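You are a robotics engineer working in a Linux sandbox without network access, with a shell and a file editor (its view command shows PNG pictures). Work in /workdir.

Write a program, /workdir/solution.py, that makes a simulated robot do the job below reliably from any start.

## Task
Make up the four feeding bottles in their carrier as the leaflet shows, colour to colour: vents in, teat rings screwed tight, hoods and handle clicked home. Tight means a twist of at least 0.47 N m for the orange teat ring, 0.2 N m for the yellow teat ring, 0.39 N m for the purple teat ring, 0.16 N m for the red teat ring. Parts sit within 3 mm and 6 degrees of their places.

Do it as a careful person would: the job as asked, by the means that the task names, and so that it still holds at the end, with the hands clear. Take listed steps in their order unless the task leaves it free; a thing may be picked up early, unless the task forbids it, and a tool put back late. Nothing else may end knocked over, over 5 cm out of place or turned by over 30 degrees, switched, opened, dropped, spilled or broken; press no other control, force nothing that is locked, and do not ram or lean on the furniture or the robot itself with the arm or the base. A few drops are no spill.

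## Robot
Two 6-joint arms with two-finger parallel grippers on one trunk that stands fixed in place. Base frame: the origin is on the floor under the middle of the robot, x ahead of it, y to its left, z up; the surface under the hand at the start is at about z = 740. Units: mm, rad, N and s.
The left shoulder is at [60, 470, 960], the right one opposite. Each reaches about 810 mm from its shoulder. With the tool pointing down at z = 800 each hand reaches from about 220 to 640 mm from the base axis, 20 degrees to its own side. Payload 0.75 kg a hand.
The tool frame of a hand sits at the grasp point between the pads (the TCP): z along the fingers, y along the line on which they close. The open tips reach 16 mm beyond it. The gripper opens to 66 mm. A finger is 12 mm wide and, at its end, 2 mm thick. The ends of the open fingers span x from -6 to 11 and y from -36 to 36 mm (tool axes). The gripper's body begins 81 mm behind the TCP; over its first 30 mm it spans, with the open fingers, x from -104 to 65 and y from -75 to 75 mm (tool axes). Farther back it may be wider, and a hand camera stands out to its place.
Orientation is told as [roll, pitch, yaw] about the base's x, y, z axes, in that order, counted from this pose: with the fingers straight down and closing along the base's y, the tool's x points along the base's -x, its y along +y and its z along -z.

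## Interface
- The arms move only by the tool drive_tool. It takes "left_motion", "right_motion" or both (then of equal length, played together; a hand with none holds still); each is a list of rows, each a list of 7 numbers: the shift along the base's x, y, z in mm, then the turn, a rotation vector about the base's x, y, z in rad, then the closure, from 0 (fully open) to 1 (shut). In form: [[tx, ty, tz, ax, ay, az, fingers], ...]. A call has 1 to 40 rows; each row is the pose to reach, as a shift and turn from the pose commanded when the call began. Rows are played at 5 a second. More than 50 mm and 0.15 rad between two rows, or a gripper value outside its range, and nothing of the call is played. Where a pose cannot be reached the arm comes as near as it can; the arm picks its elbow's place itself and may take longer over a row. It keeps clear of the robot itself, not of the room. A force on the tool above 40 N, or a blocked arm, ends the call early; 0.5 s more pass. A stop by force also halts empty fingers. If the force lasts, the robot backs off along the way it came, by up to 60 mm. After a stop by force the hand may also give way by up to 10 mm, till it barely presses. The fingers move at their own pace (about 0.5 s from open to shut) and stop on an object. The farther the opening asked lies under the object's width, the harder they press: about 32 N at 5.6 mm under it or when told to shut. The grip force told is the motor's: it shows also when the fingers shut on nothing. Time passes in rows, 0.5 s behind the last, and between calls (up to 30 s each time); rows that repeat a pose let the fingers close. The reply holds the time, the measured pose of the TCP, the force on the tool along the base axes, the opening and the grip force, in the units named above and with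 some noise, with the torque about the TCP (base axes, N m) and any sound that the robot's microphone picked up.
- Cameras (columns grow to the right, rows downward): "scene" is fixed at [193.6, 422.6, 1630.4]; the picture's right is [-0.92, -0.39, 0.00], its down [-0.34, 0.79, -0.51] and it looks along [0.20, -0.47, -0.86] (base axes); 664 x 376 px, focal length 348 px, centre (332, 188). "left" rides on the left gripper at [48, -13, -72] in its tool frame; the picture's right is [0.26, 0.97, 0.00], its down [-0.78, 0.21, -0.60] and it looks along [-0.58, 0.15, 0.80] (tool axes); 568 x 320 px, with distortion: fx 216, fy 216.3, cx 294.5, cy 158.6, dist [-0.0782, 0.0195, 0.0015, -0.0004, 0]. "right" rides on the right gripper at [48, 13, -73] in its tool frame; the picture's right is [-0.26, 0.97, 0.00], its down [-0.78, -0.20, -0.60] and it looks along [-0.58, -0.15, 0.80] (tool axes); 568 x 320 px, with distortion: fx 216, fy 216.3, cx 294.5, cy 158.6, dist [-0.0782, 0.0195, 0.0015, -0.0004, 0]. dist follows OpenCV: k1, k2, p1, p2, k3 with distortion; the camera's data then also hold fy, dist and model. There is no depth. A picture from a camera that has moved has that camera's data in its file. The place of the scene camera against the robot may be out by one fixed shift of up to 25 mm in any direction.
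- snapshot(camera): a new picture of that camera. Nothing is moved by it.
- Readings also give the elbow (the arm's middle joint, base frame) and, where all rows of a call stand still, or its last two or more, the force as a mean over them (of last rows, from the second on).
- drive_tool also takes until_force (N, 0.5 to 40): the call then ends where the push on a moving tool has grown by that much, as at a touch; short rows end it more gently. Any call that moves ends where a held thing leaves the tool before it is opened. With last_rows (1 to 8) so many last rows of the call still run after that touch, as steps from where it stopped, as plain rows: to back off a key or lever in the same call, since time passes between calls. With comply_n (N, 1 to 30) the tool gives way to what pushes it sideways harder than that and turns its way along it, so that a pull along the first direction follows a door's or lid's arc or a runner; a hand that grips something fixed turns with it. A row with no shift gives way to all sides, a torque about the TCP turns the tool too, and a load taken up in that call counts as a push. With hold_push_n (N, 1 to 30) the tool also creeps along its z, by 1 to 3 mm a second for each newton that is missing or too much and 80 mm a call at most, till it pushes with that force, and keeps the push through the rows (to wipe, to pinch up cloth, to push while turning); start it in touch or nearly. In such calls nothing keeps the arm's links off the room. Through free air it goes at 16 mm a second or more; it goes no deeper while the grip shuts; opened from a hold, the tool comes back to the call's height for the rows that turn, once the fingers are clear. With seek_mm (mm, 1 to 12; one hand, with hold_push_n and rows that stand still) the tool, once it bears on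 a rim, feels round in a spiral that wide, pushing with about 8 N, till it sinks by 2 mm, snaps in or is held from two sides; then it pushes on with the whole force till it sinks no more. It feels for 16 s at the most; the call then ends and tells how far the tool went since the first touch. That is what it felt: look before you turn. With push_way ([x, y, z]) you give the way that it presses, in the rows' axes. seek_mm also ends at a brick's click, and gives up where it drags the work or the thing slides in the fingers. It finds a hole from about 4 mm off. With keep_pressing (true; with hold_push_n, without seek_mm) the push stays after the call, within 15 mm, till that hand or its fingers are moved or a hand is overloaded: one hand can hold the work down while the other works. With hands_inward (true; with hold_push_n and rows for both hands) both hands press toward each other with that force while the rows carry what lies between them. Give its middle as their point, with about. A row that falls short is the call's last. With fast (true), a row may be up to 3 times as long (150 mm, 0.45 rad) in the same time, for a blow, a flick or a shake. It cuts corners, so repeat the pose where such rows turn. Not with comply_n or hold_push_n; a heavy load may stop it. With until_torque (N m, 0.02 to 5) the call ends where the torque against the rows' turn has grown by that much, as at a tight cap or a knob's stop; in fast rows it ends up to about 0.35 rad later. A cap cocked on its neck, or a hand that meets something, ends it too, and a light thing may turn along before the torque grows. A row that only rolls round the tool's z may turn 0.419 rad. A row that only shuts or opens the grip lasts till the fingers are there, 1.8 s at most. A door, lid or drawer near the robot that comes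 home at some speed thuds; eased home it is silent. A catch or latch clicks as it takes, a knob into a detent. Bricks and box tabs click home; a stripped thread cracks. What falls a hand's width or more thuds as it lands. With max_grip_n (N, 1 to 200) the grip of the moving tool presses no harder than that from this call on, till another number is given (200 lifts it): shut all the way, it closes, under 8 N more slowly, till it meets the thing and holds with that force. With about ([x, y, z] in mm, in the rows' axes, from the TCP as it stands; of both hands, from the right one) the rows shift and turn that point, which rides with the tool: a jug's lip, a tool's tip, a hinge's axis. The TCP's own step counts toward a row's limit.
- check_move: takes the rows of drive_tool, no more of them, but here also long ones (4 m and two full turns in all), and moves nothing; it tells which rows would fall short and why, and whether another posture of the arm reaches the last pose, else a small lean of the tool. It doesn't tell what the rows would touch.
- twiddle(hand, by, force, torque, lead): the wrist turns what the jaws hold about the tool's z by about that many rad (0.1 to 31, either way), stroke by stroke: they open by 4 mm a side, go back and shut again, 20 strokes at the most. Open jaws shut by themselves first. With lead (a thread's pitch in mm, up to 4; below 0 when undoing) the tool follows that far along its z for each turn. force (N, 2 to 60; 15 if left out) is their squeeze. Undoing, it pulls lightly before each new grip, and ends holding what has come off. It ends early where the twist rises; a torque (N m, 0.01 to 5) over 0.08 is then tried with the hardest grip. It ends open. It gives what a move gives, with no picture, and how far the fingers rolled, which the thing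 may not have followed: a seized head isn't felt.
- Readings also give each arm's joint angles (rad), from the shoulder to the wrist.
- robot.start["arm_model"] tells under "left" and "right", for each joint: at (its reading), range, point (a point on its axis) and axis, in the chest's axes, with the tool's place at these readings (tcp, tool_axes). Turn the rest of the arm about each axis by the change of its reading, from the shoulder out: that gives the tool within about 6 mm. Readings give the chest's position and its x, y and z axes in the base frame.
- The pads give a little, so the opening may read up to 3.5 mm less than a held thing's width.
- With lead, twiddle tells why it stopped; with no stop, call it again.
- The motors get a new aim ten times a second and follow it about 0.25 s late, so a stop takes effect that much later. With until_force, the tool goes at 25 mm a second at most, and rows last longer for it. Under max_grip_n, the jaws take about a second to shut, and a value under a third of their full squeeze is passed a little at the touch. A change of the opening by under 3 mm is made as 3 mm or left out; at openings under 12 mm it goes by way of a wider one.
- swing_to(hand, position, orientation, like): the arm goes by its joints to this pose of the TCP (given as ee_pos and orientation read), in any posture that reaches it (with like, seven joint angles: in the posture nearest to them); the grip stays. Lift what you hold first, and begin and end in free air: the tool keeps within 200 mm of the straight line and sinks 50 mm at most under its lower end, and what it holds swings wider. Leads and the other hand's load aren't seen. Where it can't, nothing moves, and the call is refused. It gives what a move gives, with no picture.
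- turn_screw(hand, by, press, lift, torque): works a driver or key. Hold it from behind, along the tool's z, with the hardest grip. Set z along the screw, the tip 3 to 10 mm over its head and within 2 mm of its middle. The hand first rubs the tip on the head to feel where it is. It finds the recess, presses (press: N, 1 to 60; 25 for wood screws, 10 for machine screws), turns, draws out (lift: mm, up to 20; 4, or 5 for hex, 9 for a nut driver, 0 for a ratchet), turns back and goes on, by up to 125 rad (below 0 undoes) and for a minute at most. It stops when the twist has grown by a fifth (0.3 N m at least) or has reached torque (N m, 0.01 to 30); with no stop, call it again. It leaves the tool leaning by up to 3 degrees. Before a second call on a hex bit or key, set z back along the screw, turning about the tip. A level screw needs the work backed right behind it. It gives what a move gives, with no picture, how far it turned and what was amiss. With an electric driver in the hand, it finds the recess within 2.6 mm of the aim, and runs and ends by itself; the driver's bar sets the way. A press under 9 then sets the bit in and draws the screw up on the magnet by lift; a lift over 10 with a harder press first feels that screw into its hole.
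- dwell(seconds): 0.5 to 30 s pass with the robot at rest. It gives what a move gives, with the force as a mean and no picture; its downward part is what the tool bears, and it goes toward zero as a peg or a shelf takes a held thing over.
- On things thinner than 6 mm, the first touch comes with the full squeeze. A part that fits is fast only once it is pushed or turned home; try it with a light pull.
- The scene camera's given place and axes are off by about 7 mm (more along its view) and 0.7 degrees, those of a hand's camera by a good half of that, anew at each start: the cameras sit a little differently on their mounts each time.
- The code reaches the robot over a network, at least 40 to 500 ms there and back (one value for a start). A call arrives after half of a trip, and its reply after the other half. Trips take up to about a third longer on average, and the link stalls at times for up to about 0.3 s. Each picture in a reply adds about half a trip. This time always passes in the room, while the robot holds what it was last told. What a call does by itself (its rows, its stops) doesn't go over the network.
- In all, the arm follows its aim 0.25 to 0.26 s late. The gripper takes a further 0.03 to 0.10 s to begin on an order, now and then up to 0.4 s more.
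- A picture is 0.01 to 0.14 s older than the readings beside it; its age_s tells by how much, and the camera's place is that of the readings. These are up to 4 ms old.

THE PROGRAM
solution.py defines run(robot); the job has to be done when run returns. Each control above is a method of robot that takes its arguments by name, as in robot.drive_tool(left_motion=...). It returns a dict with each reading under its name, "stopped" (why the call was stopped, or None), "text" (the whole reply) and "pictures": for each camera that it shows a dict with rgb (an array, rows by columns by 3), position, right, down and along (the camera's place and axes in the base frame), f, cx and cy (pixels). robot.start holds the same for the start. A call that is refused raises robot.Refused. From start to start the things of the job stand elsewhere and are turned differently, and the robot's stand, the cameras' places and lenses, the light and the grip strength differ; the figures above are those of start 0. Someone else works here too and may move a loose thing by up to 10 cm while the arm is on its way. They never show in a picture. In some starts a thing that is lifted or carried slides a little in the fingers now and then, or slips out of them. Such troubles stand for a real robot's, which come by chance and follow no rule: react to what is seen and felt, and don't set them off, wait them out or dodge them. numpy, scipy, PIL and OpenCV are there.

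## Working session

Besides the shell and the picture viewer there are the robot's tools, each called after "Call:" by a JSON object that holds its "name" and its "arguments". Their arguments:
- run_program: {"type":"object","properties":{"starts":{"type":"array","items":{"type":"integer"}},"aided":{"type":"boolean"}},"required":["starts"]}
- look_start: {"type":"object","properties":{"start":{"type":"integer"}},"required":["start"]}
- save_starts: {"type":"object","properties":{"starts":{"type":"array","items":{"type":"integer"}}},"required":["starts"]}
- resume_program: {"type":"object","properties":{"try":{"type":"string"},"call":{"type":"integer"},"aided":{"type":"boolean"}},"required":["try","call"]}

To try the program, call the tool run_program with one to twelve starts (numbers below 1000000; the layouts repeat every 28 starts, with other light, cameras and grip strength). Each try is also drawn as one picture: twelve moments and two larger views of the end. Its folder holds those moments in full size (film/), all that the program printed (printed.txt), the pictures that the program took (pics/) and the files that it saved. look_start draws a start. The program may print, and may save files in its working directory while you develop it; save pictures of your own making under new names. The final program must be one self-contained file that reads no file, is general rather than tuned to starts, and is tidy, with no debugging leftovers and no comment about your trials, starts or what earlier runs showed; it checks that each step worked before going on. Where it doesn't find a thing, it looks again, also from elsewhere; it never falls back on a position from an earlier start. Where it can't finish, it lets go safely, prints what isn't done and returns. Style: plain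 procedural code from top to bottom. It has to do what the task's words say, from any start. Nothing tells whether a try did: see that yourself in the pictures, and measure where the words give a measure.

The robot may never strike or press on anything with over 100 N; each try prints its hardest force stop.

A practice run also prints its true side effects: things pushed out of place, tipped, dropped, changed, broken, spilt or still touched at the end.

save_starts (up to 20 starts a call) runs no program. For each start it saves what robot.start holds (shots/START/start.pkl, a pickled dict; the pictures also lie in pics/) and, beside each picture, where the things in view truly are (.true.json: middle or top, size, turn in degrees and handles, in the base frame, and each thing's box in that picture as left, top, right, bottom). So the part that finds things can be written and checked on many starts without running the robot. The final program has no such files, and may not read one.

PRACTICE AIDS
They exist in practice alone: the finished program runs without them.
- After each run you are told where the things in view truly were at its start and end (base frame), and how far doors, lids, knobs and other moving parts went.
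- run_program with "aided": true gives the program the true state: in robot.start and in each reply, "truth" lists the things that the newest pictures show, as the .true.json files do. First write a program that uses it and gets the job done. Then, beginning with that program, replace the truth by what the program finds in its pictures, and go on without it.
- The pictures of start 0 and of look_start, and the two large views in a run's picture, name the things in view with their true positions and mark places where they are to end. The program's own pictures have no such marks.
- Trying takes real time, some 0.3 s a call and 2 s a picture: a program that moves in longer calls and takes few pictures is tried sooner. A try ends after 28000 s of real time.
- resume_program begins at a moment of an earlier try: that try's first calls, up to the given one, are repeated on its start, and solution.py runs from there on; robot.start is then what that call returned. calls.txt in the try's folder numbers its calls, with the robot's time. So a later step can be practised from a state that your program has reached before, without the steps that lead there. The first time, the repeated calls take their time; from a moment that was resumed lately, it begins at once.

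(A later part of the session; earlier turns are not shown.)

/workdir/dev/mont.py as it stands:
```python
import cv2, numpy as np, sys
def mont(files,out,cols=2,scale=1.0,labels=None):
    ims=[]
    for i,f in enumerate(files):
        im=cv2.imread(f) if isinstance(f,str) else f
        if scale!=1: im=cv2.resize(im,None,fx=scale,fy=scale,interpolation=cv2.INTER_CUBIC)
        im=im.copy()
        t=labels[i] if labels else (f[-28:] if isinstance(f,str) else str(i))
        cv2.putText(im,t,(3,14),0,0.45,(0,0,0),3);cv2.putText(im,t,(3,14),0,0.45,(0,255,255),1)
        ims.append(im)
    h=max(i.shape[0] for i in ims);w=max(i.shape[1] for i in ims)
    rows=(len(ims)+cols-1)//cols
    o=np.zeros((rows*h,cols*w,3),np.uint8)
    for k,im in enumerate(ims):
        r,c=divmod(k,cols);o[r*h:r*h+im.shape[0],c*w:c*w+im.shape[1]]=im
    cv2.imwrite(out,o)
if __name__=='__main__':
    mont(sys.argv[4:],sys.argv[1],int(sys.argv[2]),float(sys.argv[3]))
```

```bash
cd /workdir; cat dev/p1_base.py dev/p2_things.py
```

```text
"""Make up four feeding bottles in their carrier: bottles, vents, teat rings, hoods, handle.

The hand cameras fit the known shapes of the parts; one filter holds the poses of all parts together with the
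errors of both arms. Lengths are in mm; in six-vectors (shift, turn) the turn is in hundredths of a radian.
"""
import cv2
import numpy as np
from scipy.ndimage import map_coordinates
from scipy.spatial.transform import Rotation

HANDS = ('left', 'right')
OTHER = {'left': 'right', 'right': 'left'}
JOINTS = [0, 1, 3, 4, 5, 6]
CRAD = 0.01
TABLE, TRAY = 740.0, 744.0
OPEN = 66.0
UP = np.array([0.0, 0.0, 1.0])
DOWN_TOOL = np.diag([-1.0, 1.0, -1.0])

S = {}


# ---------------------------------------------------------------- poses

def rot(v):
    return cv2.Rodrigues(np.array(v, float))[0]


def rotvec(R):
    return Rotation.from_matrix(R).as_rotvec()


def rot_y(a):
    c, s = np.cos(a), np.sin(a)
    return np.array([[c, 0, s], [0, 1, 0], [-s, 0, c]])


def rot_z(a):
    c, s = np.cos(a), np.sin(a)
    return np.array([[c, -s, 0], [s, c, 0], [0, 0, 1]])


def frame(p=(0, 0, 0), R=None):
    T = np.eye(4)
    T[:3, 3] = p
    if R is not None:
        T[:3, :3] = R
    return T


def inverse(T):
    return frame(-T[:3, 3] @ T[:3, :3], T[:3, :3].T)


def apply(T, X):
    return np.asarray(X, float) @ T[:3, :3].T + T[:3, 3]


def nudged(T, d):
    return frame(T[:3, 3] + d[:3], rot(d[3:] * CRAD) @ T[:3, :3])


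def shifted(T, d):
    return frame(T[:3, 3] + d, T[:3, :3])


def twist(A, B):
    """The shift and turn that lead from pose A to pose B."""
    return np.r_[B[:3, 3] - A[:3, 3], rotvec(B[:3, :3] @ A[:3, :3].T) / CRAD]


def lever(r):
    """Carries a twist over to a point that lies r away."""
    M = np.eye(6)
    M[:3, 3:] = CRAD * np.array([[0, r[2], -r[1]], [-r[2], 0, r[0]], [r[1], -r[0], 0]])
    return M


def norm(v):
    return float(np.linalg.norm(v))


def unit(v):
    return np.asarray(v, float) / (norm(v) + 1e-12)


def heading(a):
    return np.array([np.cos(a), np.sin(a), 0.0])


def wrap(a):
    return (a + np.pi) % (2 * np.pi) - np.pi


def angle(a, b):
    return float(np.arccos(np.clip(unit(a) @ unit(b), -1, 1)))


def swing(a, b):
    """The smallest rotation that turns direction a into b."""
    axis = np.cross(a, b)
    return rot(unit(axis if norm(axis) > 1e-9 else np.cross(a, [0.6, 0.8, 0])) * angle(a, b))


def ramp(x, a, b):
    return np.clip((x - a) / (b - a), 0, 1)


# ---------------------------------------------------------------- arms

# Errors of an arm: joint zeros, its foot, the camera's mount, and what is left over near the present posture.
ARM_SIGMA = np.array([2, 2, 3, 6, 4, 6, 5, 5, 5, 1, 1, 0.5, 3.5, 3, 4.5, 0.4, 0.4, 0.4, 0.6, 0.6, 0.6, 0.25, 0.25, 0.25])
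ARM_STATE = {'left': slice(0, 24), 'right': slice(24, 48)}


def read_pose(reply, hand):
    return frame(reply[hand + '_ee_pos'], Rotation.from_euler('xyz', reply[hand + '_orientation']).as_matrix() @ DOWN_TOOL)


def picture_pose(picture):
    u, _, vt = np.linalg.svd(np.array([picture['right'], picture['down'], picture['along']], float).T)
    return frame(picture['position'], u @ vt)


def make_arm(start, hand):
    model = start['arm_model'][hand]
    point, at = np.array(model['point']), model['at']
    upper = point[3] - point[1]
    return dict(shoulder=point[1] + start['chest position'], sign=np.sign(model['axis'][0][2]),
                upper=norm(upper), fore=norm(point[5] - point[3]), tool=norm(model['tcp'] - point[5]),
                bend=angle(upper, UP) * np.sign(np.cross(UP, upper) @ model['axis'][1]) - at[1],
                limits=np.array(model['range'])[JOINTS], error=np.zeros(24), looked=None, closure=0.0, lag=np.zeros(6))


def forward(hand, q):
    """The tool's pose that the robot reads at joint angles q."""
    arm = S[hand]
    a, b = q[1] + arm['bend'], q[1] + q[2]
    turn = rot_z(arm['sign'] * q[0])
    wrist = turn @ [arm['upper'] * np.sin(a) + arm['fore'] * np.sin(b), 0, arm['upper'] * np.cos(a) + arm['fore'] * np.cos(b)]
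    R = turn @ rot_y(b) @ rot_z(arm['sign'] * q[3]) @ rot_y(q[4]) @ rot_z(arm['sign'] * q[5])
    return frame(arm['shoulder'] + wrist + arm['tool'] * R[:, 2], R)


def backward(hand, T, near=None):
    """The joint angles for a pose as it is read, wrist bent down unless near has it bent up; stretched if too far."""
    arm = S[hand]
    w = T[:3, 3] - arm['tool'] * T[:3, 2] - arm['shoulder']
    u, f = arm['upper'], arm['fore']
    azimuth = np.arctan2(w[1], w[0])
    elbow = np.arccos(np.clip((w @ w - u * u - f * f) / (2 * u * f), -1, 1))
    a = np.arctan2(np.hypot(w[0], w[1]), w[2]) - np.arctan2(f * np.sin(elbow), u + f * np.cos(elbow))
    M = (rot_z(azimuth) @ rot_y(a + elbow)).T @ T[:3, :3]
    wrist = np.array([np.arctan2(M[1, 2], M[0, 2]), np.arccos(np.clip(M[2, 2], -1, 1)), np.arctan2(M[2, 1], -M[2, 0])])
    if near is not None and abs(wrap(arm['sign'] * wrist[0] - near[3])) > np.pi / 2:
        wrist = np.array([wrap(wrist[0] + np.pi), -wrist[1], wrap(wrist[2] + np.pi)])
    return np.array([arm['sign'] * azimuth, a - arm['bend'], elbow + arm['bend'],
                     arm['sign'] * wrist[0], wrist[1], arm['sign'] * wrist[2]])


def foot_error(hand, error):
    shoulder = frame(S[hand]['shoulder'])
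    return nudged(shoulder, error[6:12]) @ inverse(shoulder)


def true_tool(hand, q, error=None):
    error = S[hand]['error'] if error is None else error
    return foot_error(hand, error) @ forward(hand, q + error[:6] * CRAD) @ nudged(np.eye(4), error[18:])


def true_camera(hand, q, error=None):
    error = S[hand]['error'] if error is None else error
    return true_tool(hand, q, error) @ nudged(S[hand]['mount'], error[12:18])


def joints_for(hand, T, near=None):
    """The joint readings at which the tool truly has pose T."""
    error = S[hand]['error']
    plain = inverse(foot_error(hand, error)) @ T @ inverse(nudged(np.eye(4), error[18:]))
    return backward(hand, plain, near) - error[:6] * CRAD


def tool(hand):
    return true_tool(hand, S[hand]['q'])


def take_readings(reply):
    S['reply'] = reply
    for hand in HANDS:
        S[hand]['q'] = backward(hand, read_pose(reply, hand), np.array(reply[hand + '_joint angles'])[JOINTS])
        S[hand]['opening'] = reply[hand + '_opening']
    return reply


# ---------------------------------------------------------------- the things

COLOURS = ('red', 'orange', 'yellow', 'purple')
SHADES = COLOURS + ('blue', 'white', 'green', 'clear')
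SOCKETS = {'yellow': (45, 45), 'orange': (-45, 45), 'purple': (-45, -45), 'red': (45, -45)}


def piece(profile, shades, sharp=None, place=None):
    """A body of revolution: (radius, height) corners, a shade for each side, and the corners that give clean edges."""
    profile = np.array(profile, float)
    shades = [shades] * (len(profile) - 1) if isinstance(shades, str) else shades
    return dict(profile=profile, shades=np.array([SHADES.index(s) for s in shades]),
                sharp=range(len(profile)) if sharp is None else sharp, place=np.eye(4) if place is None else place)


def shape(kind, colour):
    if kind == 'socket':
        return [piece([(29.5, 5), (29.7, 30), (31.4, 36), (27.3, 36), (25.8, 30), (25.6, 5)], colour, [2, 3])]
    if kind == 'carrier':
        sockets = [dict(shape('socket', c)[0], place=frame((*xy, 0))) for c, xy in SOCKETS.items()]
        return sockets + [piece([(10, 4), (10, 36), (5.5, 36), (5.5, 10)], 'white', [])]
    if kind == 'bottle':
        return [piece([(0, 0), (24.8, 0), (24.8, 60.5), (24.8, 82.4), (18, 97), (18, 112), (0, 112)],
                      ['clear', 'clear', colour, 'clear', 'clear', 'clear'], [2, 3])]
    if kind == 'vent':
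        return [piece([(0, 0), (5, 0), (5, 57), (14, 65), (14, 71.5), (17.9, 71.5), (17.9, 74.5), (0, 74.5)], 'blue')]
    if kind == 'ring':
        return [piece([(0, 0), (23.3, 0), (23.6, 13), (20.8, 13), (20.8, 19), (17.5, 22.1), (15, 22.1)], colour, [1, 2, 4, 5]),
                piece([(16, 20), (15, 32), (7, 41), (7, 54), (0, 57)], 'clear', [])]
    if kind == 'hood':
        return [piece([(0, 0), (22.6, 0), (22.4, 20), (20.2, 35), (17, 43.5), (9.5, 47.4), (0, 47.9)], colour)]
    if kind == 'peg':
        return [piece([(8.5, 0), (8.5, 36), (0, 36)], 'green', [])]
    bar = frame((0, 0, 190), rot_y(np.pi / 2))
    return [piece([(0, -40), (7, -40), (10, -36), (10, 36), (7, 40), (0, 40)], 'blue', place=bar),
            piece([(0, 0), (5, 0), (5, 22), (10, 22), (10, 27), (7, 32), (7, 182)], 'white', [])]


def standing(xy, yaw=100.0):
    """How unsure the pose of a thing that stands on the tray or table is."""
    return np.array([xy, xy, 0.3, 0.3, 0.3, yaw])


def add_thing(kind, colour, pose, sigma):
    n = len(S['P'])
    thing = dict(kind=kind, colour=colour, pose=pose, on=None, state=slice(n, n + 6), pieces=shape(kind, colour),
                 name=kind if colour not in COLOURS else colour + ' ' + kind, support=0.0, missed=False)
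    S['P'] = np.pad(S['P'], (0, 6))
    S['things'].append(thing)
    put(thing, None, pose, sigma)
    return thing


def drop_thing(thing):
    S['things'] = [t for t in S['things'] if t is not thing]


def things(kind, colour=None):
    return [t for t in S['things'] if t['kind'] == kind and colour in (None, t['colour'])]


def the(kind, colour=None):
    return next(iter(things(kind, colour)), None)


def base_pose(on):
    return np.eye(4) if on is None else tool(on) if on in HANDS else where(on)


def where(thing):
    return base_pose(thing['on']) @ thing['pose']


def put(thing, on, pose, sigma):
    """From now on the thing is at this pose and rides on a hand, on another thing or on nothing."""
    thing['on'], thing['pose'] = on, inverse(base_pose(on)) @ pose
    S['P'][thing['state'], :] = 0
    S['P'][:, thing['state']] = 0
    loosen(thing, sigma)


def loosen(thing, sigma):
    """Adds doubt about a thing's pose; sigma is told along its own axes."""
    axes = np.kron(np.eye(2), thing['pose'][:3, :3])
    S['P'][thing['state'], thing['state']] += axes @ np.diag(np.square(sigma)) @ axes.T


def arm_jacobian(pose_of, hand, q):
    error = S[hand]['error']
    T = pose_of(hand, q, error)
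    J = np.zeros((6, len(S['P'])))
    for k, step in enumerate(np.eye(24) * 1e-3):
        D = pose_of(hand, q, error + step)
        W = D[:3, :3] @ T[:3, :3].T
        J[:, ARM_STATE[hand].start + k] = np.r_[D[:3, 3] - T[:3, 3], np.array([W[2, 1], W[0, 2], W[1, 0]]) / CRAD] / 1e-3
    return J


def thing_jacobian(thing):
    on = thing['on']
    base = base_pose(on)
    if on is None:
        J = np.zeros((6, len(S['P'])))
    else:
        J = arm_jacobian(true_tool, on, S[on]['q']) if on in HANDS else thing_jacobian(on)
        J = lever(base[:3, :3] @ thing['pose'][:3, 3]) @ J
    J[:, thing['state']] = np.kron(np.eye(2), base[:3, :3])
    return J


def save_state():
    return {h: S[h]['error'].copy() for h in HANDS}, [t['pose'] for t in S['things']]


def set_state(saved, change):
    for hand in HANDS:
        S[hand]['error'] = saved[0][hand] + change[ARM_STATE[hand]]
    for thing, pose in zip(S['things'], saved[1]):
        thing['pose'] = nudged(pose, change[thing['state']])
```

```bash
cd /workdir; cat dev/p3_vision.py dev/p4_motion.py dev/dbg.py dev/dv.py
```

```text
# ---------------------------------------------------------------- pictures

STRIDE = 2
WOOD = np.array([0.6, 0.482, 0.348])
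# Outline of the open finger nearer to the camera and of the farther one: (x, distance from the pad, z) in tool axes.
FINGER_LINES = ([(14.04, 14.27, -12), (8.41, 1.98, 16.33), (8.41, 0.31, 16.33), (-1.56, 0.31, 16.33), (-18.35, 4.9, -30)],
                [(13.94, 13.41, -12), (8.35, 0.86, 16.17), (8.35, -0.77, 16.17), (-1.46, -0.77, 16.17), (-18.53, 4.14, -30)])
FINGER_HULL = np.array([(8.6, 2, 16.4), (8.6, 0, 16.4), (-1.8, 0, 16.4), (-1.8, 2, 16.4), (14, 14, -12), (14, 0, -12),
                        (21, 30, -26), (21, 0, -45), (22, 36, -45), (-22, 0, -45), (-22, 30, -45)])


def project(view, Y):
    """Pixels of points that are given in the camera's axes."""
    k1, k2, p1, p2 = view['dist'][:4]
    z = np.maximum(Y[..., 2], 1.0)
    x, y = Y[..., 0] / z, Y[..., 1] / z
    r2 = np.minimum(x * x + y * y, 4.0)
    g = 1 + k1 * r2 + k2 * r2 * r2
    return np.stack([view['f'] * (x * g + 2 * p1 * x * y + p2 * (r2 + 2 * x * x)) + view['cx'],
                     view['fy'] * (y * g + p1 * (r2 + 2 * y * y) + 2 * p2 * x * y) + view['cy']], -1)


def rays(view, uv):
    k1, k2, p1, p2 = view['dist'][:4]
    x = xd = (uv[..., 0] - view['cx']) / view['f']
    y = yd = (uv[..., 1] - view['cy']) / view['fy']
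    for _ in range(7):
        r2 = x * x + y * y
        g = 1 + k1 * r2 + k2 * r2 * r2
        x, y = (xd - 2 * p1 * x * y - p2 * (r2 + 2 * x * x)) / g, (yd - p1 * (r2 + 2 * y * y) - 2 * p2 * x * y) / g
    d = np.stack([x, y, np.ones_like(x)], -1)
    return d / np.linalg.norm(d, axis=-1, keepdims=True)


def camera(view):
    return true_camera(view['hand'], view['q'])


def pixels(view, X):
    return project(view, apply(inverse(camera(view)), X))


def on_level(view, uv, z):
    C = camera(view)
    d = C[:3, :3] @ rays(view, np.asarray(uv, float))
    return C[:3, 3] + d * (z - C[2, 3]) / min(d[2], -0.05)


def balanced(hand, rgb):
    """The picture with colour cast and brightness set by the wooden top."""
    image = rgb.astype(np.float32) / 255
    h, s, v = cv2.split(cv2.cvtColor(cv2.GaussianBlur(image, (0, 0), 1.0), cv2.COLOR_RGB2HSV))
    wood = image[(h > 24) & (h < 42) & (s > 0.25) & (s < 0.56) & (v > 0.2)]
    if len(wood) > 8000 or 'gain' not in S[hand]:
        tone = np.median(wood / wood[:, :1], 0) * np.median(wood[:, 0]) if len(wood) else WOOD
        S[hand]['gain'] = (WOOD / tone).astype(np.float32)
    return image * S[hand]['gain']


def shade_maps(image):
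    """For each shade, how well each pixel shows it; and the black pixels, which belong to the robot."""
    h, s, v = cv2.split(cv2.cvtColor(cv2.GaussianBlur(image, (0, 0), 0.6), cv2.COLOR_RGB2HSV))
    h = (h + 40) % 360 - 40
    maps = [ramp(h, -25, -15) * ramp(h, 17, 11) * ramp(s, 0.25, 0.4),
            ramp(h, 11, 17) * ramp(h, 40, 34) * ramp(s + 0.018 * (32 - np.minimum(h, 32)), 0.5, 0.6),
            ramp(h, 39, 45) * ramp(h, 80, 68) * ramp(s, 0.32, 0.48),
            ramp(h, 222, 238) * ramp(h, 315, 295) * ramp(s, 0.17, 0.3),
            ramp(h, 186, 194) * ramp(h, 222, 214) * ramp(s, 0.4, 0.55),
            ramp(s, 0.2, 0.12) * ramp(v, 0.3, 0.4),
            ramp(h, 110, 130) * ramp(h, 195, 182) * ramp(s, 0.12, 0.2)]
    return np.array(maps, np.float32) * ramp(v, 0.1, 0.16), (v < 0.12) | ((v < 0.25) & (s < 0.22))


def finger_mask(view):
    mask = np.zeros(view['image'].shape[:2], np.uint8)
    to_camera = inverse(nudged(S[view['hand']]['mount'], S[view['hand']]['error'][12:18]))
    for side in (-1, 1):
        Y = apply(to_camera, (FINGER_HULL + (0, view['opening'] / 2, 0)) * (1, side, 1))
        hull = cv2.convexHull((Y[:, :2] / np.maximum(Y[:, 2:], 4)).astype(np.float32))[:, 0]
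        rim = np.concatenate([np.linspace(a, b, 24) for a, b in zip(hull, np.roll(hull, -1, 0))])
        cv2.fillPoly(mask, [np.int32(np.round(project(view, np.c_[rim, np.ones(len(rim))] * 100)))], 1)
    return cv2.dilate(mask, np.ones((3, 3), np.uint8)) > 0


def shrink(image):
    return cv2.blur(image.astype(np.float32), (3, 3))[::STRIDE, ::STRIDE]


def make_view(hand, picture):
    arm = S[hand]
    view = {key: picture[key] for key in ('f', 'fy', 'cx', 'cy', 'dist')}
    arm['q'] = backward(hand, picture_pose(picture) @ inverse(arm['mount']), arm['q'])
    view.update(hand=hand, q=arm['q'], opening=arm['opening'], image=balanced(hand, picture['rgb']))
    view['maps'], black = shade_maps(view['image'])
    view['hidden'] = (black | finger_mask(view)).astype(np.float32)
    view['small'] = np.array([shrink(m) for m in view['maps']])
    view['open'] = (shrink(view['hidden']) < 0.3).astype(np.float32)
    if 'rays' not in arm:
        rows, columns = np.mgrid[:black.shape[0]:STRIDE, :black.shape[1]:STRIDE]
        arm['rays'] = rays(view, np.dstack([columns, rows]).astype(float))
    return view


# ---------------------------------------------------------------- what a picture should show

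def bodies_of(some):
    return [(thing, part, where(thing) @ part['place']) for thing in some for part in thing['pieces']]


def cast(bodies, origin, directions):
    """For each ray: the distance to the first body that it meets, the shade there, and that body's number."""
    depth = np.full(len(directions), 1e9)
    shade, owner = np.full((2, len(directions)), -1)
    for number, (_, part, T) in enumerate(bodies):
        profile = part['profile']
        low, high = profile[:, 1].min(), profile[:, 1].max()
        w = apply(T, (0, 0, (low + high) / 2)) - origin
        along = directions @ w
        near = np.nonzero((w @ w - along * np.abs(along)) < profile[:, 0].max() ** 2 + (high - low) ** 2 / 4 + 1)[0]
        if not len(near):
            continue
        o, d = (origin - T[:3, 3]) @ T[:3, :3], directions[near] @ T[:3, :3]
        r0, z0 = profile[:-1, :1], profile[:-1, 1:]
        dr, dz = np.diff(profile, axis=0).T[:, :, None]
        dz = np.where(np.abs(dz) < 0.02, 0.02, dz)
        slope = dr / dz
        radius = r0 + slope * (o[2] - z0)
        a = d[:, 0] ** 2 + d[:, 1] ** 2 - (slope * d[:, 2]) ** 2 + 1e-12
        b = o[0] * d[:, 0] + o[1] * d[:, 1] - radius * slope * d[:, 2]
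        square = b * b - a * (o[0] ** 2 + o[1] ** 2 - radius ** 2)
        t = (np.array([-1, 1])[:, None, None] * np.sqrt(np.maximum(square, 0)) - b) / a
        share = (o[2] + t * d[:, 2] - z0) / dz
        t = np.where((square > 0) & (share >= 0) & (share <= 1) & (t > 0), t, 1e9).min(0)
        first = t.min(0) < depth[near]
        depth[near[first]] = t.min(0)[first]
        shade[near[first]] = part['shades'][t.argmin(0)[first]]
        owner[near[first]] = number
    return depth, shade, owner


def outline_points(part, eye, focal):
    """Points and tangents along the corners and the flanks of a piece, as seen from eye in the piece's axes."""
    profile = part['profile']
    scale = focal / norm(eye - (0, 0, profile[:, 1].mean())) / 3.0
    distance, azimuth = np.hypot(eye[0], eye[1]) + 1e-9, np.arctan2(eye[1], eye[0])
    points, tangents = [np.zeros((0, 3))], [np.zeros((0, 3))]
    for r, z in profile[list(part['sharp'])]:
        if r > 1:
            n = int(np.clip(2 * np.pi * r * scale, 12, 90))
            a = azimuth + (np.arange(n) + 0.5) * 2 * np.pi / n
            points.append(np.c_[r * np.cos(a), r * np.sin(a), np.full(n, z)])
            tangents.append(np.c_[-np.sin(a), np.cos(a), np.zeros(n)])
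    for k in range(len(profile) - 1):
        (r, z), (dr, dz) = profile[k], profile[k + 1] - profile[k]
        if k in part['sharp'] and k + 1 in part['sharp'] and abs(dz) > 0.1:
            cosine = (r + dr / dz * (eye[2] - z)) / distance
            if abs(cosine) < 1:
                n = int(max(1, np.hypot(dr, dz) * scale * distance / norm(eye)))
                for side in (-1, 1):
                    out = heading(azimuth + side * np.arccos(cosine))
                    points.append(out * r + UP * z + (np.arange(n)[:, None] + 0.5) / n * (out * dr + UP * dz))
                    tangents.append(np.tile(unit(out * dr + UP * dz), (n, 1)))
    return np.concatenate(points), np.concatenate(tangents)


def sample(image, uv, outside=0.0):
    return map_coordinates(image, [uv[..., 1], uv[..., 0]], order=1, cval=outside)


def expected_edges(view, wanted):
    """For each wanted thing: the points of its outline that should be seen, with outward normals and inner shades."""
    C = camera(view)
    to_camera = inverse(C)
    bodies = bodies_of(S['things'])
    found = []
    for number, (thing, part, T) in enumerate(bodies):
        if not any(thing is t for t in wanted):
            continue
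        points, tangents = outline_points(part, apply(inverse(T), C[:3, 3]), view['f'])
        Y = apply(to_camera @ T, points)
        uv = project(view, Y)
        along = project(view, apply(to_camera @ T, points + 0.01 * tangents)) - uv
        normal = along[:, ::-1] * (1, -1) / (np.linalg.norm(along, axis=1, keepdims=True) + 1e-12)
        keep = (Y[:, 2] > 0.4 * np.linalg.norm(Y, axis=1)) & (sample(view['hidden'], uv, 1.0) < 0.5)
        found.append(np.c_[apply(part['place'], points), uv, normal, np.linalg.norm(Y, axis=1), np.full(len(Y), number)][keep])
    found = np.concatenate(found + [np.zeros((0, 9))])
    points, uv, normal, distance, number = found[:, :3], found[:, 3:5], found[:, 5:7], found[:, 7], found[:, 8].astype(int)
    probes = np.concatenate([uv + step * normal for step in (0.15, -0.15, 1.8, -1.8)])
    depth, shade, owner = (a.reshape(4, -1) for a in cast(bodies, C[:3, 3], rays(view, probes) @ C[:3, :3].T))
    own = (owner[:2] == number) & (shade[:2] < SHADES.index('green')) & (np.abs(depth[:2] - distance) < 6)
    keep = (own[0] != own[1]) & (shade[0] != shade[1]) & (shade[0] == shade[2]) & (shade[1] == shade[3])
    keep &= depth[:2].min(0) > distance - 6
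    normal = np.where(own[0][:, None], -normal, normal)
    inner = np.where(own[0], shade[0], shade[1])
    edges = []
    for thing in wanted:
        mine = keep & np.isin(number, [k for k, body in enumerate(bodies) if body[0] is thing])
        if mine.sum() >= 4:
            edges.append((thing, points[mine], normal[mine], inner[mine]))
    return edges


def find_edges(view, uv, normal, inner, reach):
    """Searches along the normals for the pixel where the inner shade ends; also tells which were found and open to view."""
    steps = np.arange(-reach - 3, reach + 3.01, 0.5)
    line = uv[:, None] + steps[None, :, None] * normal[:, None]
    colour = np.stack([sample(view['image'][..., k], line) for k in range(3)], -1)
    shade = map_coordinates(view['maps'], [np.repeat(inner[:, None], len(steps), 1), line[..., 1], line[..., 0]], order=1)
    hidden = sample(view['hidden'], line, 1.0)
    k, row = np.arange(6, len(steps) - 6), np.arange(len(uv))
    step = colour[:, k - 1] - colour[:, k + 1]
    score = np.linalg.norm(step - 0.6 * step.mean(-1, keepdims=True), axis=-1) * np.exp(-0.5 * (steps[k] / reach) ** 2)
    score *= np.maximum(shade[:, k - 3] + shade[:, k - 4] - shade[:, k + 3] - shade[:, k + 5], 0) / 2
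    best = k[score.argmax(1)]
    inside, outside = colour[row, best - 3], colour[row, best + 3]
    axis = inside - outside - 0.6 * (inside - outside).mean(-1, keepdims=True)
    share = np.stack([((colour[row, best + j] - outside) * axis).sum(-1) for j in range(-3, 4)], 1)
    share = np.clip(share / (((inside - outside) * axis).sum(-1, keepdims=True) + 1e-9), 0, 1)
    offset = steps[best] - 1.75 + 0.5 * share.sum(1)
    free = np.max([hidden[row, best + j] for j in (-4, 0, 4, 6)], 0) < 0.3
    return uv + offset[:, None] * normal, free & (score.max(1) > 0.008), free


def match_mask(view, mask, shade, reach, ignore=None):
    """Slides a predicted patch over the picture. Gives the best overlap, its shift in pixels and the share in view."""
    pad = int(reach / STRIDE) + 1
    rim = 3
    hull = np.zeros((np.ptp(rows) + 2 * rim + 1, np.ptp(columns) + 2 * rim + 1), np.uint8)
    inside = np.zeros(hull.shape, np.float32)
    inside[rows - rows.min() + rim, columns - columns.min() + rim] = 1
    cv2.fillConvexPoly(hull, cv2.convexHull(np.argwhere(inside)[:, ::-1].astype(np.int32)), 1)
    around = cv2.dilate(hull, cv2.getStructuringElement(cv2.MORPH_ELLIPSE, (2 * rim + 1,) * 2)) - inside
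    if ignore is not None:
        around *= 1 - np.pad(ignore, rim)[rows.min():rows.max() + 2 * rim + 1, columns.min():columns.max() + 2 * rim + 1]
    window = np.s_[rows.min():rows.max() + 2 * (rim + pad) + 1, columns.min():columns.max() + 2 * (rim + pad) + 1]
    visible = np.pad(view['open'], rim + pad)[window]
    shown = np.pad(view['small'][shade], rim + pad)[window] * visible
    hit, spill, area = (cv2.matchTemplate(a, b.astype(np.float32), cv2.TM_CCORR)
                        for a, b in ((shown, inside), (shown, around), (visible, inside)))
    score = hit / (area + spill + 0.05 * len(rows) + 2)
    away = np.hypot(*np.mgrid[-pad:pad + 1, -pad:pad + 1]) / pad
    row, column = np.unravel_index((score - 0.05 * away ** 2).argmax(), score.shape)
    return score[row, column], np.array([column - pad, row - pad]) * float(STRIDE), area[row, column] / len(rows)


# ---------------------------------------------------------------- the filter

def normal_rows(view, C, X, normal, origin):
    """How far points move along their normals in the picture for a twist of their thing about origin."""
    Y = apply(inverse(C), X)
    uv = project(view, Y)
    slope = np.stack([((project(view, Y + step) - uv) * normal).sum(1) / 0.01 for step in np.eye(3) * 0.01], 1) @ C[:3, :3].T
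    return uv, np.c_[slope, np.cross(X - origin, slope) * CRAD]


def relative_jacobian(thing, C, camera_jacobian):
    return thing_jacobian(thing) - lever(where(thing)[:3, 3] - C[:3, 3]) @ camera_jacobian


def correct(view, sights, saved, change, spread, floor):
    """One robust step of the filter. A sight is (thing, points in its axes, normals, pixels where they were found)."""
    P = S['P']
    floor = np.diag(np.square([floor] * 3 + [2 * floor] * 3))
    camera_jacobian = arm_jacobian(true_camera, view['hand'], view['q'])
    links = [relative_jacobian(sight[0], camera(view), camera_jacobian) for sight in sights]
    for width in (3 * spread, 1.5 * spread, spread):
        C = camera(view)
        H, g = np.zeros(P.shape), np.zeros(len(P))
        for (thing, points, normal, found), link in zip(sights, links):
            T = where(thing)
            uv, J = normal_rows(view, C, apply(T, points), normal, T[:3, 3])
            residual = ((uv - found) * normal).sum(1)
            weight = 1 / (spread ** 2 + residual ** 2 * (spread / width) ** 2)
            information = J.T @ (J * weight[:, None])
            cap = np.linalg.inv(np.eye(6) + information @ floor)
            H += link.T @ cap @ information @ link
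            g += link.T @ cap @ J.T @ (weight * residual)
        posterior = np.linalg.solve(np.eye(len(P)) + P @ H, P)
        change = posterior @ (H @ change - g)
        set_state(saved, change)
    return change, (posterior + posterior.T) / 2


def coarse_sights(view):
    """Finds each piece's patch of colour near where it is expected; marks the things that aren't there."""
    C = camera(view)
    bodies = bodies_of(S['things'])
    grid = S[view['hand']]['rays']
    directions = grid.reshape(-1, 3) @ C[:3, :3].T
    depth, shades, owner = (a.reshape(grid.shape[:2]) for a in cast(bodies, C[:3, 3], directions))
    camera_jacobian = arm_jacobian(true_camera, view['hand'], view['q'])
    sights, tried = [], []
    for number, (thing, part, T) in enumerate(bodies):
        shade = part['shades'].min()
        mask = (owner == number) & (shades == shade)
        if shade > SHADES.index('blue') or (mask * view['open']).sum() < 15:
            continue
        X = C[:3, 3] + (directions[mask.ravel()] * depth[mask][:, None]).mean(0)
        uv, J = normal_rows(view, C, np.array([X, X]), np.eye(2), where(thing)[:3, 3])
        J = J @ relative_jacobian(thing, C, camera_jacobian)
        reach = np.clip(3 * np.sqrt(np.linalg.eigvalsh(J @ S['P'] @ J.T).max()), 6, 60)
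        others = cv2.dilate(((shades == shade) & (owner != number)).astype(np.uint8), np.ones((3, 3), np.uint8))
        score, shift, share = match_mask(view, mask, shade, reach, others)
        if score > 0.35 and share > 0.3:
            sights.append((thing, apply(inverse(where(thing)), [X, X]), np.eye(2), uv + shift))
        if (mask * view['open']).sum() > max(25, 0.5 * mask.sum()):
            tried.append(thing)
    for thing in tried:
        thing['missed'] = not any(sight[0] is thing for sight in sights)
    return sights


def forget_posture(view):
    """What was learnt about the arm's error near its last posture fades as the arm moves."""
    arm = S[view['hand']]
    kept = 0.0 if arm['looked'] is None else 0.95 * np.exp(-norm(view['q'] - arm['looked']) / 0.6)
    local = slice(ARM_STATE[view['hand']].start + 18, ARM_STATE[view['hand']].stop)
    arm['error'][18:] *= kept
    S['P'][local, :] *= kept
    S['P'][:, local] *= kept
    S['P'][local, local] += np.diag(ARM_SIGMA[18:] ** 2) * (1 - kept ** 2)
    arm['looked'] = view['q']


def absorb(view):
    """Fits all known things to a picture. A thing's support is then the share of its open outline that was found."""
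    forget_posture(view)
    for thing in S['things']:
        thing['support'], thing['points'], thing['missed'] = 0.0, 0, False
    saved, change, posterior = save_state(), np.zeros(len(S['P'])), S['P']
    coarse = coarse_sights(view)
    if not coarse:
        return view
    change, _ = correct(view, coarse, saved, change, 3.0, 1.0)
    wanted = [t for t in S['things'] if any(sight[0] is t for sight in coarse)]
    for reach in (7, 4, 3, 2):
        if reach in (7, 3):
            edges = expected_edges(view, wanted)
        sights = []
        for thing, points, normal, inner in edges:
            uv = pixels(view, apply(where(thing), points))
            found, good, free = find_edges(view, uv, normal, inner, reach)
            close = good & (np.linalg.norm(found - uv, axis=1) < 1.0)
            thing['support'], thing['points'] = close.sum() / (free.sum() + 3), int(close.sum())
            if good.sum() >= 4 and (reach > 3 or thing['support'] > 0.3):
                sights.append((thing, points[good], normal[good], found[good]))
        change, posterior = correct(view, sights, saved, change, 0.3 * reach, 0.25)
    S['P'] = posterior
    view['sights'] = sights
    return view


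def calibrate_mount(view):
    """Finds where the camera truly sits on the hand from the outline of the open fingers."""
    arm = S[view['hand']]
    points, tangents = [], []
    for side in (-1, 1):
        line = np.array(FINGER_LINES[0 if side * arm['mount'][1, 3] > 0 else 1]) + (0, view['opening'] / 2, 0)
        line = line * (1, side, 1)
        for k, shares in ((0, np.linspace(0, 0.9, 14)), (2, np.linspace(0.25, 0.75, 4)), (3, np.linspace(0.08, 1, 16))):
            points.append(line[k] + shares[:, None] * (line[k + 1] - line[k]))
            tangents.append(np.tile(-side * unit(line[k + 1] - line[k]), (len(shares), 1)))
    points, tangents = np.concatenate(points), np.concatenate(tangents)
    bright = cv2.GaussianBlur(view['image'].max(-1), (0, 0), 0.6)
    state = slice(ARM_STATE[view['hand']].start + 12, ARM_STATE[view['hand']].start + 18)
    P, before, change = S['P'], save_state(), np.zeros(len(S['P']))
    for reach in (22, 16, 10, 6, 4, 2, 2):
        C = nudged(arm['mount'], arm['error'][12:18])
        uv = project(view, apply(inverse(C), points))
        along = project(view, apply(inverse(C), points + 0.01 * tangents)) - uv
        normal = along[:, ::-1] * (1, -1) / np.linalg.norm(along, axis=1, keepdims=True)
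        steps = np.arange(-reach - 3, reach + 3.01, 0.5)
        line = sample(bright, uv[:, None] + steps[None, :, None] * normal[:, None])
        k, row = np.arange(6, len(steps) - 6), np.arange(len(uv))
        score = (line[:, k + 1] - line[:, k - 1]) / (0.06 + line[:, k - 4]) * np.exp(-0.5 * (steps[k] / reach) ** 2)
        best = k[score.argmax(1)]
        dark, light = line[row, best - 4], line[row, best + 5]
        share = np.stack([(light - line[row, best + j]) / (light - dark + 1e-6) for j in range(-4, 6)], 1)
        offset = steps[best] - 2.25 + 0.5 * np.clip(share, 0, 1).sum(1)
        weight = (light - dark > 0.1) / (0.1 * reach ** 2 + offset ** 2)
        J = np.zeros((len(uv), len(P)))
        J[:, state] = -normal_rows(view, C, points, normal, C[:3, 3])[1]
        H = J.T @ (J * weight[:, None])
        posterior = np.linalg.solve(np.eye(len(P)) + P @ H, P)
        change = posterior @ (H @ change + J.T @ (weight * offset))
        set_state(before, change)
    if np.mean((light - dark > 0.1) & (np.abs(offset) < 0.7)) < 0.6:
        set_state(before, 0 * change)
        return False
    S['P'] = (posterior + posterior.T) / 2
    return True


def begin(robot):
    start = robot.start
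    S.clear()
    S.update(robot=robot, things=[], P=np.diag(np.tile(ARM_SIGMA, 2) ** 2))
    for hand in HANDS:
        S[hand] = make_arm(start, hand)
        S[hand]['mount'] = inverse(read_pose(start, hand)) @ picture_pose(start['pictures'][hand])
    take_readings(start)



# ---------------------------------------------------------------- moving

STIFFNESS = np.array([43.0, 250.0, 230.0, 40.0, 40.0, 10.0])


def sag(hand, q):
    """How far gravity pulls each joint from its command."""
    upper, fore = np.sin(q[1] + S[hand]['bend']), np.sin(q[1] + q[2])
    out, side, _ = rot_z(-S[hand]['sign'] * q[0]) @ forward(hand, q)[:3, 2]
    return np.array([0, 17.5 * upper + 9.3 * fore + 5.1 * out, 10.4 * fore + 3 * out, 12 * side * fore * S[hand]['sign'], 5 * out, 0]) / 1000


def slack(hand, q):
    """How far friction lets each joint stand behind its command."""
    return np.array([0.0062, 0.004 + 0.44 * abs(sag(hand, q)[1]), 0.0092, 0.0033, 0.003, 0.0048])


def give(hand, q, force):
    """The lead of the command at which the tool presses with a force."""
    here = forward(hand, q)[:3, 3]
    return np.array([(forward(hand, q + step)[:3, 3] - here) @ force for step in np.eye(6) * 1e-3]) / STIFFNESS


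def between(A, B, share):
    return nudged(A, twist(A, B) * share)


def track(hand, waypoints, step=30.0, spin=0.13):
    """Joint readings, one set for each row, that lead the true tool along straight lines through the waypoints."""
    A, path = tool(hand), [S[hand]['q']]
    for B in waypoints:
        d = twist(A, B)
        n = int(max(1, np.ceil(norm(d[:3]) / step), np.ceil(norm(d[3:]) * CRAD / spin)))
        for k in range(1, n + 1):
            path.append(joints_for(hand, between(A, B, k / n), path[-1]))
        A = B
    return path[1:]


def aims_for(hand, path):
    """The commands that make the joints follow a path: each leads its joint by the slack."""
    q, aims = S[hand]['q'], []
    lag = np.clip(S[hand]['lag'], -1.6 * slack(hand, q), 1.6 * slack(hand, q))
    for target in path:
        way = np.where(np.abs(target - q) > 0.0012, np.sign(target - q), 0)
        near = np.abs(target - S[hand]['q']) < 0.012
        lag = np.where(way != 0, way * np.maximum(0.9 * slack(hand, target), way * lag * near), lag)
        q = np.where(way != 0, target, q)
        aims.append(q + lag - sag(hand, q))
    return aims


def command(hand):
    arm = S[hand]
    return arm['q'] + arm['lag'] - sag(hand, arm['q'])


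def drive(hand, aims, **options):
    commands = {h: command(h) for h in HANDS}
    now = forward(hand, commands[hand])
    rows = [[*map(float, twist(now, forward(hand, q)) * np.repeat([1, CRAD], 3)), S[hand]['closure']] for q in aims]
    reply = take_readings(S['robot'].drive_tool(**{hand + '_motion': rows}, **options))
    commands[hand] = aims[-1]
    for h in HANDS:
        S[h]['lag'] = commands[h] - S[h]['q'] + sag(h, S[h]['q'])
    if reply['stopped']:
        S[hand]['lag'] = np.zeros(6)
    return reply


def move(hand, *waypoints, step=30.0, spin=0.13, free=True, **options):
    arm = S[hand]
    path = track(hand, waypoints, step, spin)
    for k in range(0, len(path), 39):
        part = [arm['q']] + path[k:k + 39]
        reply = drive(hand, aims_for(hand, part[1:] + part[-1:]), **options)
        if reply['stopped']:
            break
        if free:
            last = part[-1] - part[-2]
            arm['lag'] += 0.4 * (np.abs(last) > 0.006) * (np.sign(last) * slack(hand, arm['q']) - arm['lag'])
    return reply


def settle(hand, T, within=0.8, tries=4):
    for _ in range(tries):
        d = twist(tool(hand), T)
        if norm(d[:3]) < within and norm(d[3:]) < within:
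            break
        move(hand, T)
        print('     settle', d, '->', twist(tool(hand), T))


def set_grip(hand, opening, **options):
    S[hand]['closure'] = float(np.clip(1 - opening / OPEN, 0, 1))
    return drive(hand, [command(hand)], **options)


def look(hand):
    return absorb(make_view(hand, S['robot'].snapshot(camera=hand)['pictures'][hand]))


def grasp_pose(point, azimuth, tilt, flip=False):
    """The fingers close level; they point down and, by tilt, toward the azimuth. The camera is behind unless flipped."""
    R = rot_z(azimuth) @ rot_y(-tilt) @ DOWN_TOOL @ rot_z(np.pi * flip)
    return frame(point - 3.0 * R[:, 0], R)


# ---- dev only
import pickle, time, os
np.set_printoptions(precision=1,suppress=True,linewidth=190)
class Spy:
    def __init__(s,r): s.r=r; s.start=r.start; s.Refused=r.Refused; s.n=0; s.log=[]; s.last=r.start
    def __getattr__(s,name):
        def f(**k):
            r=getattr(s.r,name)(**k); s.n+=1
            if 'left_ee_pos' in r: s.last=r
            s.log.append((s.n,name,k,r)); 
            if r.get('truth'): s.truth=r['truth']
            return r
        return f
def brief(h,tag=''):
    r=S['reply']; T=tool(h)
    extra=[l for l in r['text'].split('\n') if l and not l.startswith(('left_','right_','chest','time_s','left joints','right joints'))]
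    print(f"[{S['robot'].n}] {tag} t={r['time_s']} p={T[:3,3]} yaw={np.degrees(np.arctan2(-T[0,1],T[1,1])):.0f} F={r.get(h+'_mean force',r[h+'_ft_force'])} T={r[h+'_torque']} op={r[h+'_opening']} gf={r[h+'_grip_force']}",r['stopped'] or '',*extra)
def checkpoint(name):
    pickle.dump(({k:v for k,v in S.items() if k!='robot'},S['robot'].n),open(f'ck_{name}.pkl','wb')); print('checkpoint',name,S['robot'].n)
def restore(robot,path):
    d,n=pickle.load(open(path,'rb')); S.clear(); S.update(d); S['robot']=robot; robot.n=n
    if 'left_ee_pos' in robot.start: take_readings(robot.start)
def savelog(robot): pickle.dump(dict(log=robot.log,start=robot.start),open('log.pkl','wb'))
def from_truth(T,sig=10):
    d={t['name']:np.array(t['centre'],float) for t in T}; T=list(T)
    if 'red hood' not in d and 'purple hood' in d: T.append(dict(name='red hood',centre=d['purple hood']+(d['purple teat ring']-d['yellow teat ring'])/3,tilt=0,yaw=0))
    for t in T:
        n=t['name']; c=n.split()[0]; xy=t['centre'][:2]
        k='carrier' if 'carrier' in n else 'bottle' if 'banded' in n else 'ring' if 'ring' in n else 'hood' if 'hood' in n else 'vent' if 'vent' in n else None
        if k is None or t['tilt']>3: continue
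        th=add_thing(k,c,frame((*xy,TABLE if k=='carrier' else TRAY),rot_z(np.radians(t['yaw']))),standing(sig,10)); th['truth']=np.array(t['centre'])
def tell(*names):
    r=S['robot'].snapshot(camera='scene')
    for t in r.get('truth') or []:
        if any(n in t['name'] for n in names): print('    truth',t['name'],t['centre'],'yaw',t['yaw'],'tilt',t['tilt'],t['foot_top_z'])
def outward(hand,p): d=np.array(p)-S[hand]['shoulder']; return np.arctan2(d[1],d[0])
def hold(thing,hand): put(thing,hand,where(thing),np.array([2,2,2,4,4,4.]))
# dev helpers: load the parts into this namespace
import os
os.environ['OMP_NUM_THREADS']='1';os.environ['OPENBLAS_NUM_THREADS']='1'
import glob,pickle,json,time,sys,types
for _f in sorted(glob.glob('/workdir/dev/p[0-9]_*.py')): exec(compile(open(_f).read(),_f,'exec'))
from mont import mont
cv2.setNumThreads(1)
np.set_printoptions(precision=2,suppress=True,linewidth=190)
def fake(start): return types.SimpleNamespace(start=start)
def from_truth(T,sig=10):
    d={t['name']:np.array(t['centre'],float) for t in T}; T=list(T)
    if 'red hood' not in d and 'purple hood' in d: T.append(dict(name='red hood',centre=d['purple hood']+(d['purple teat ring']-d['yellow teat ring'])/3,tilt=0,yaw=0))
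    for t in T:
        n=t['name']; c=n.split()[0]; xy=t['centre'][:2]
        k='carrier' if 'carrier' in n else 'bottle' if 'banded' in n else 'ring' if 'ring' in n else 'hood' if 'hood' in n else 'vent' if 'vent' in n else None
        if k is None or t['tilt']>3: continue
        th=add_thing(k,c,frame((*xy,TABLE if k=='carrier' else TRAY),rot_z(np.radians(t['yaw']))),standing(sig,10)); th['truth']=np.array(t['centre'])
def overlay(view,s=1.15,some=None,hid=False):
    im=cv2.resize((np.clip(view['image'],0,1)[...,::-1]**.8*255).astype(np.uint8),None,fx=s,fy=s,interpolation=cv2.INTER_CUBIC)
    if hid:
        cs,_=cv2.findContours(cv2.resize(view['hidden'],im.shape[1::-1]).round().astype(np.uint8),cv2.RETR_LIST,cv2.CHAIN_APPROX_NONE); cv2.drawContours(im,cs,-1,(255,0,255),1)
    for thing,points,normal,inner in expected_edges(view,some or S['things']):
        uv=pixels(view,apply(where(thing),points)); f,good,free=find_edges(view,uv,normal,inner,2); r=((uv-f)*normal).sum(1)
        for a,e,g in zip(uv,r,good): cv2.circle(im,tuple(np.int32(((a+.5)*s-.5)*16)),11,(0,0,255) if not g else (0,255,0) if abs(e)<.7 else (255,255,255) if e>0 else (0,0,0),-1,cv2.LINE_AA,4)
    return im
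```

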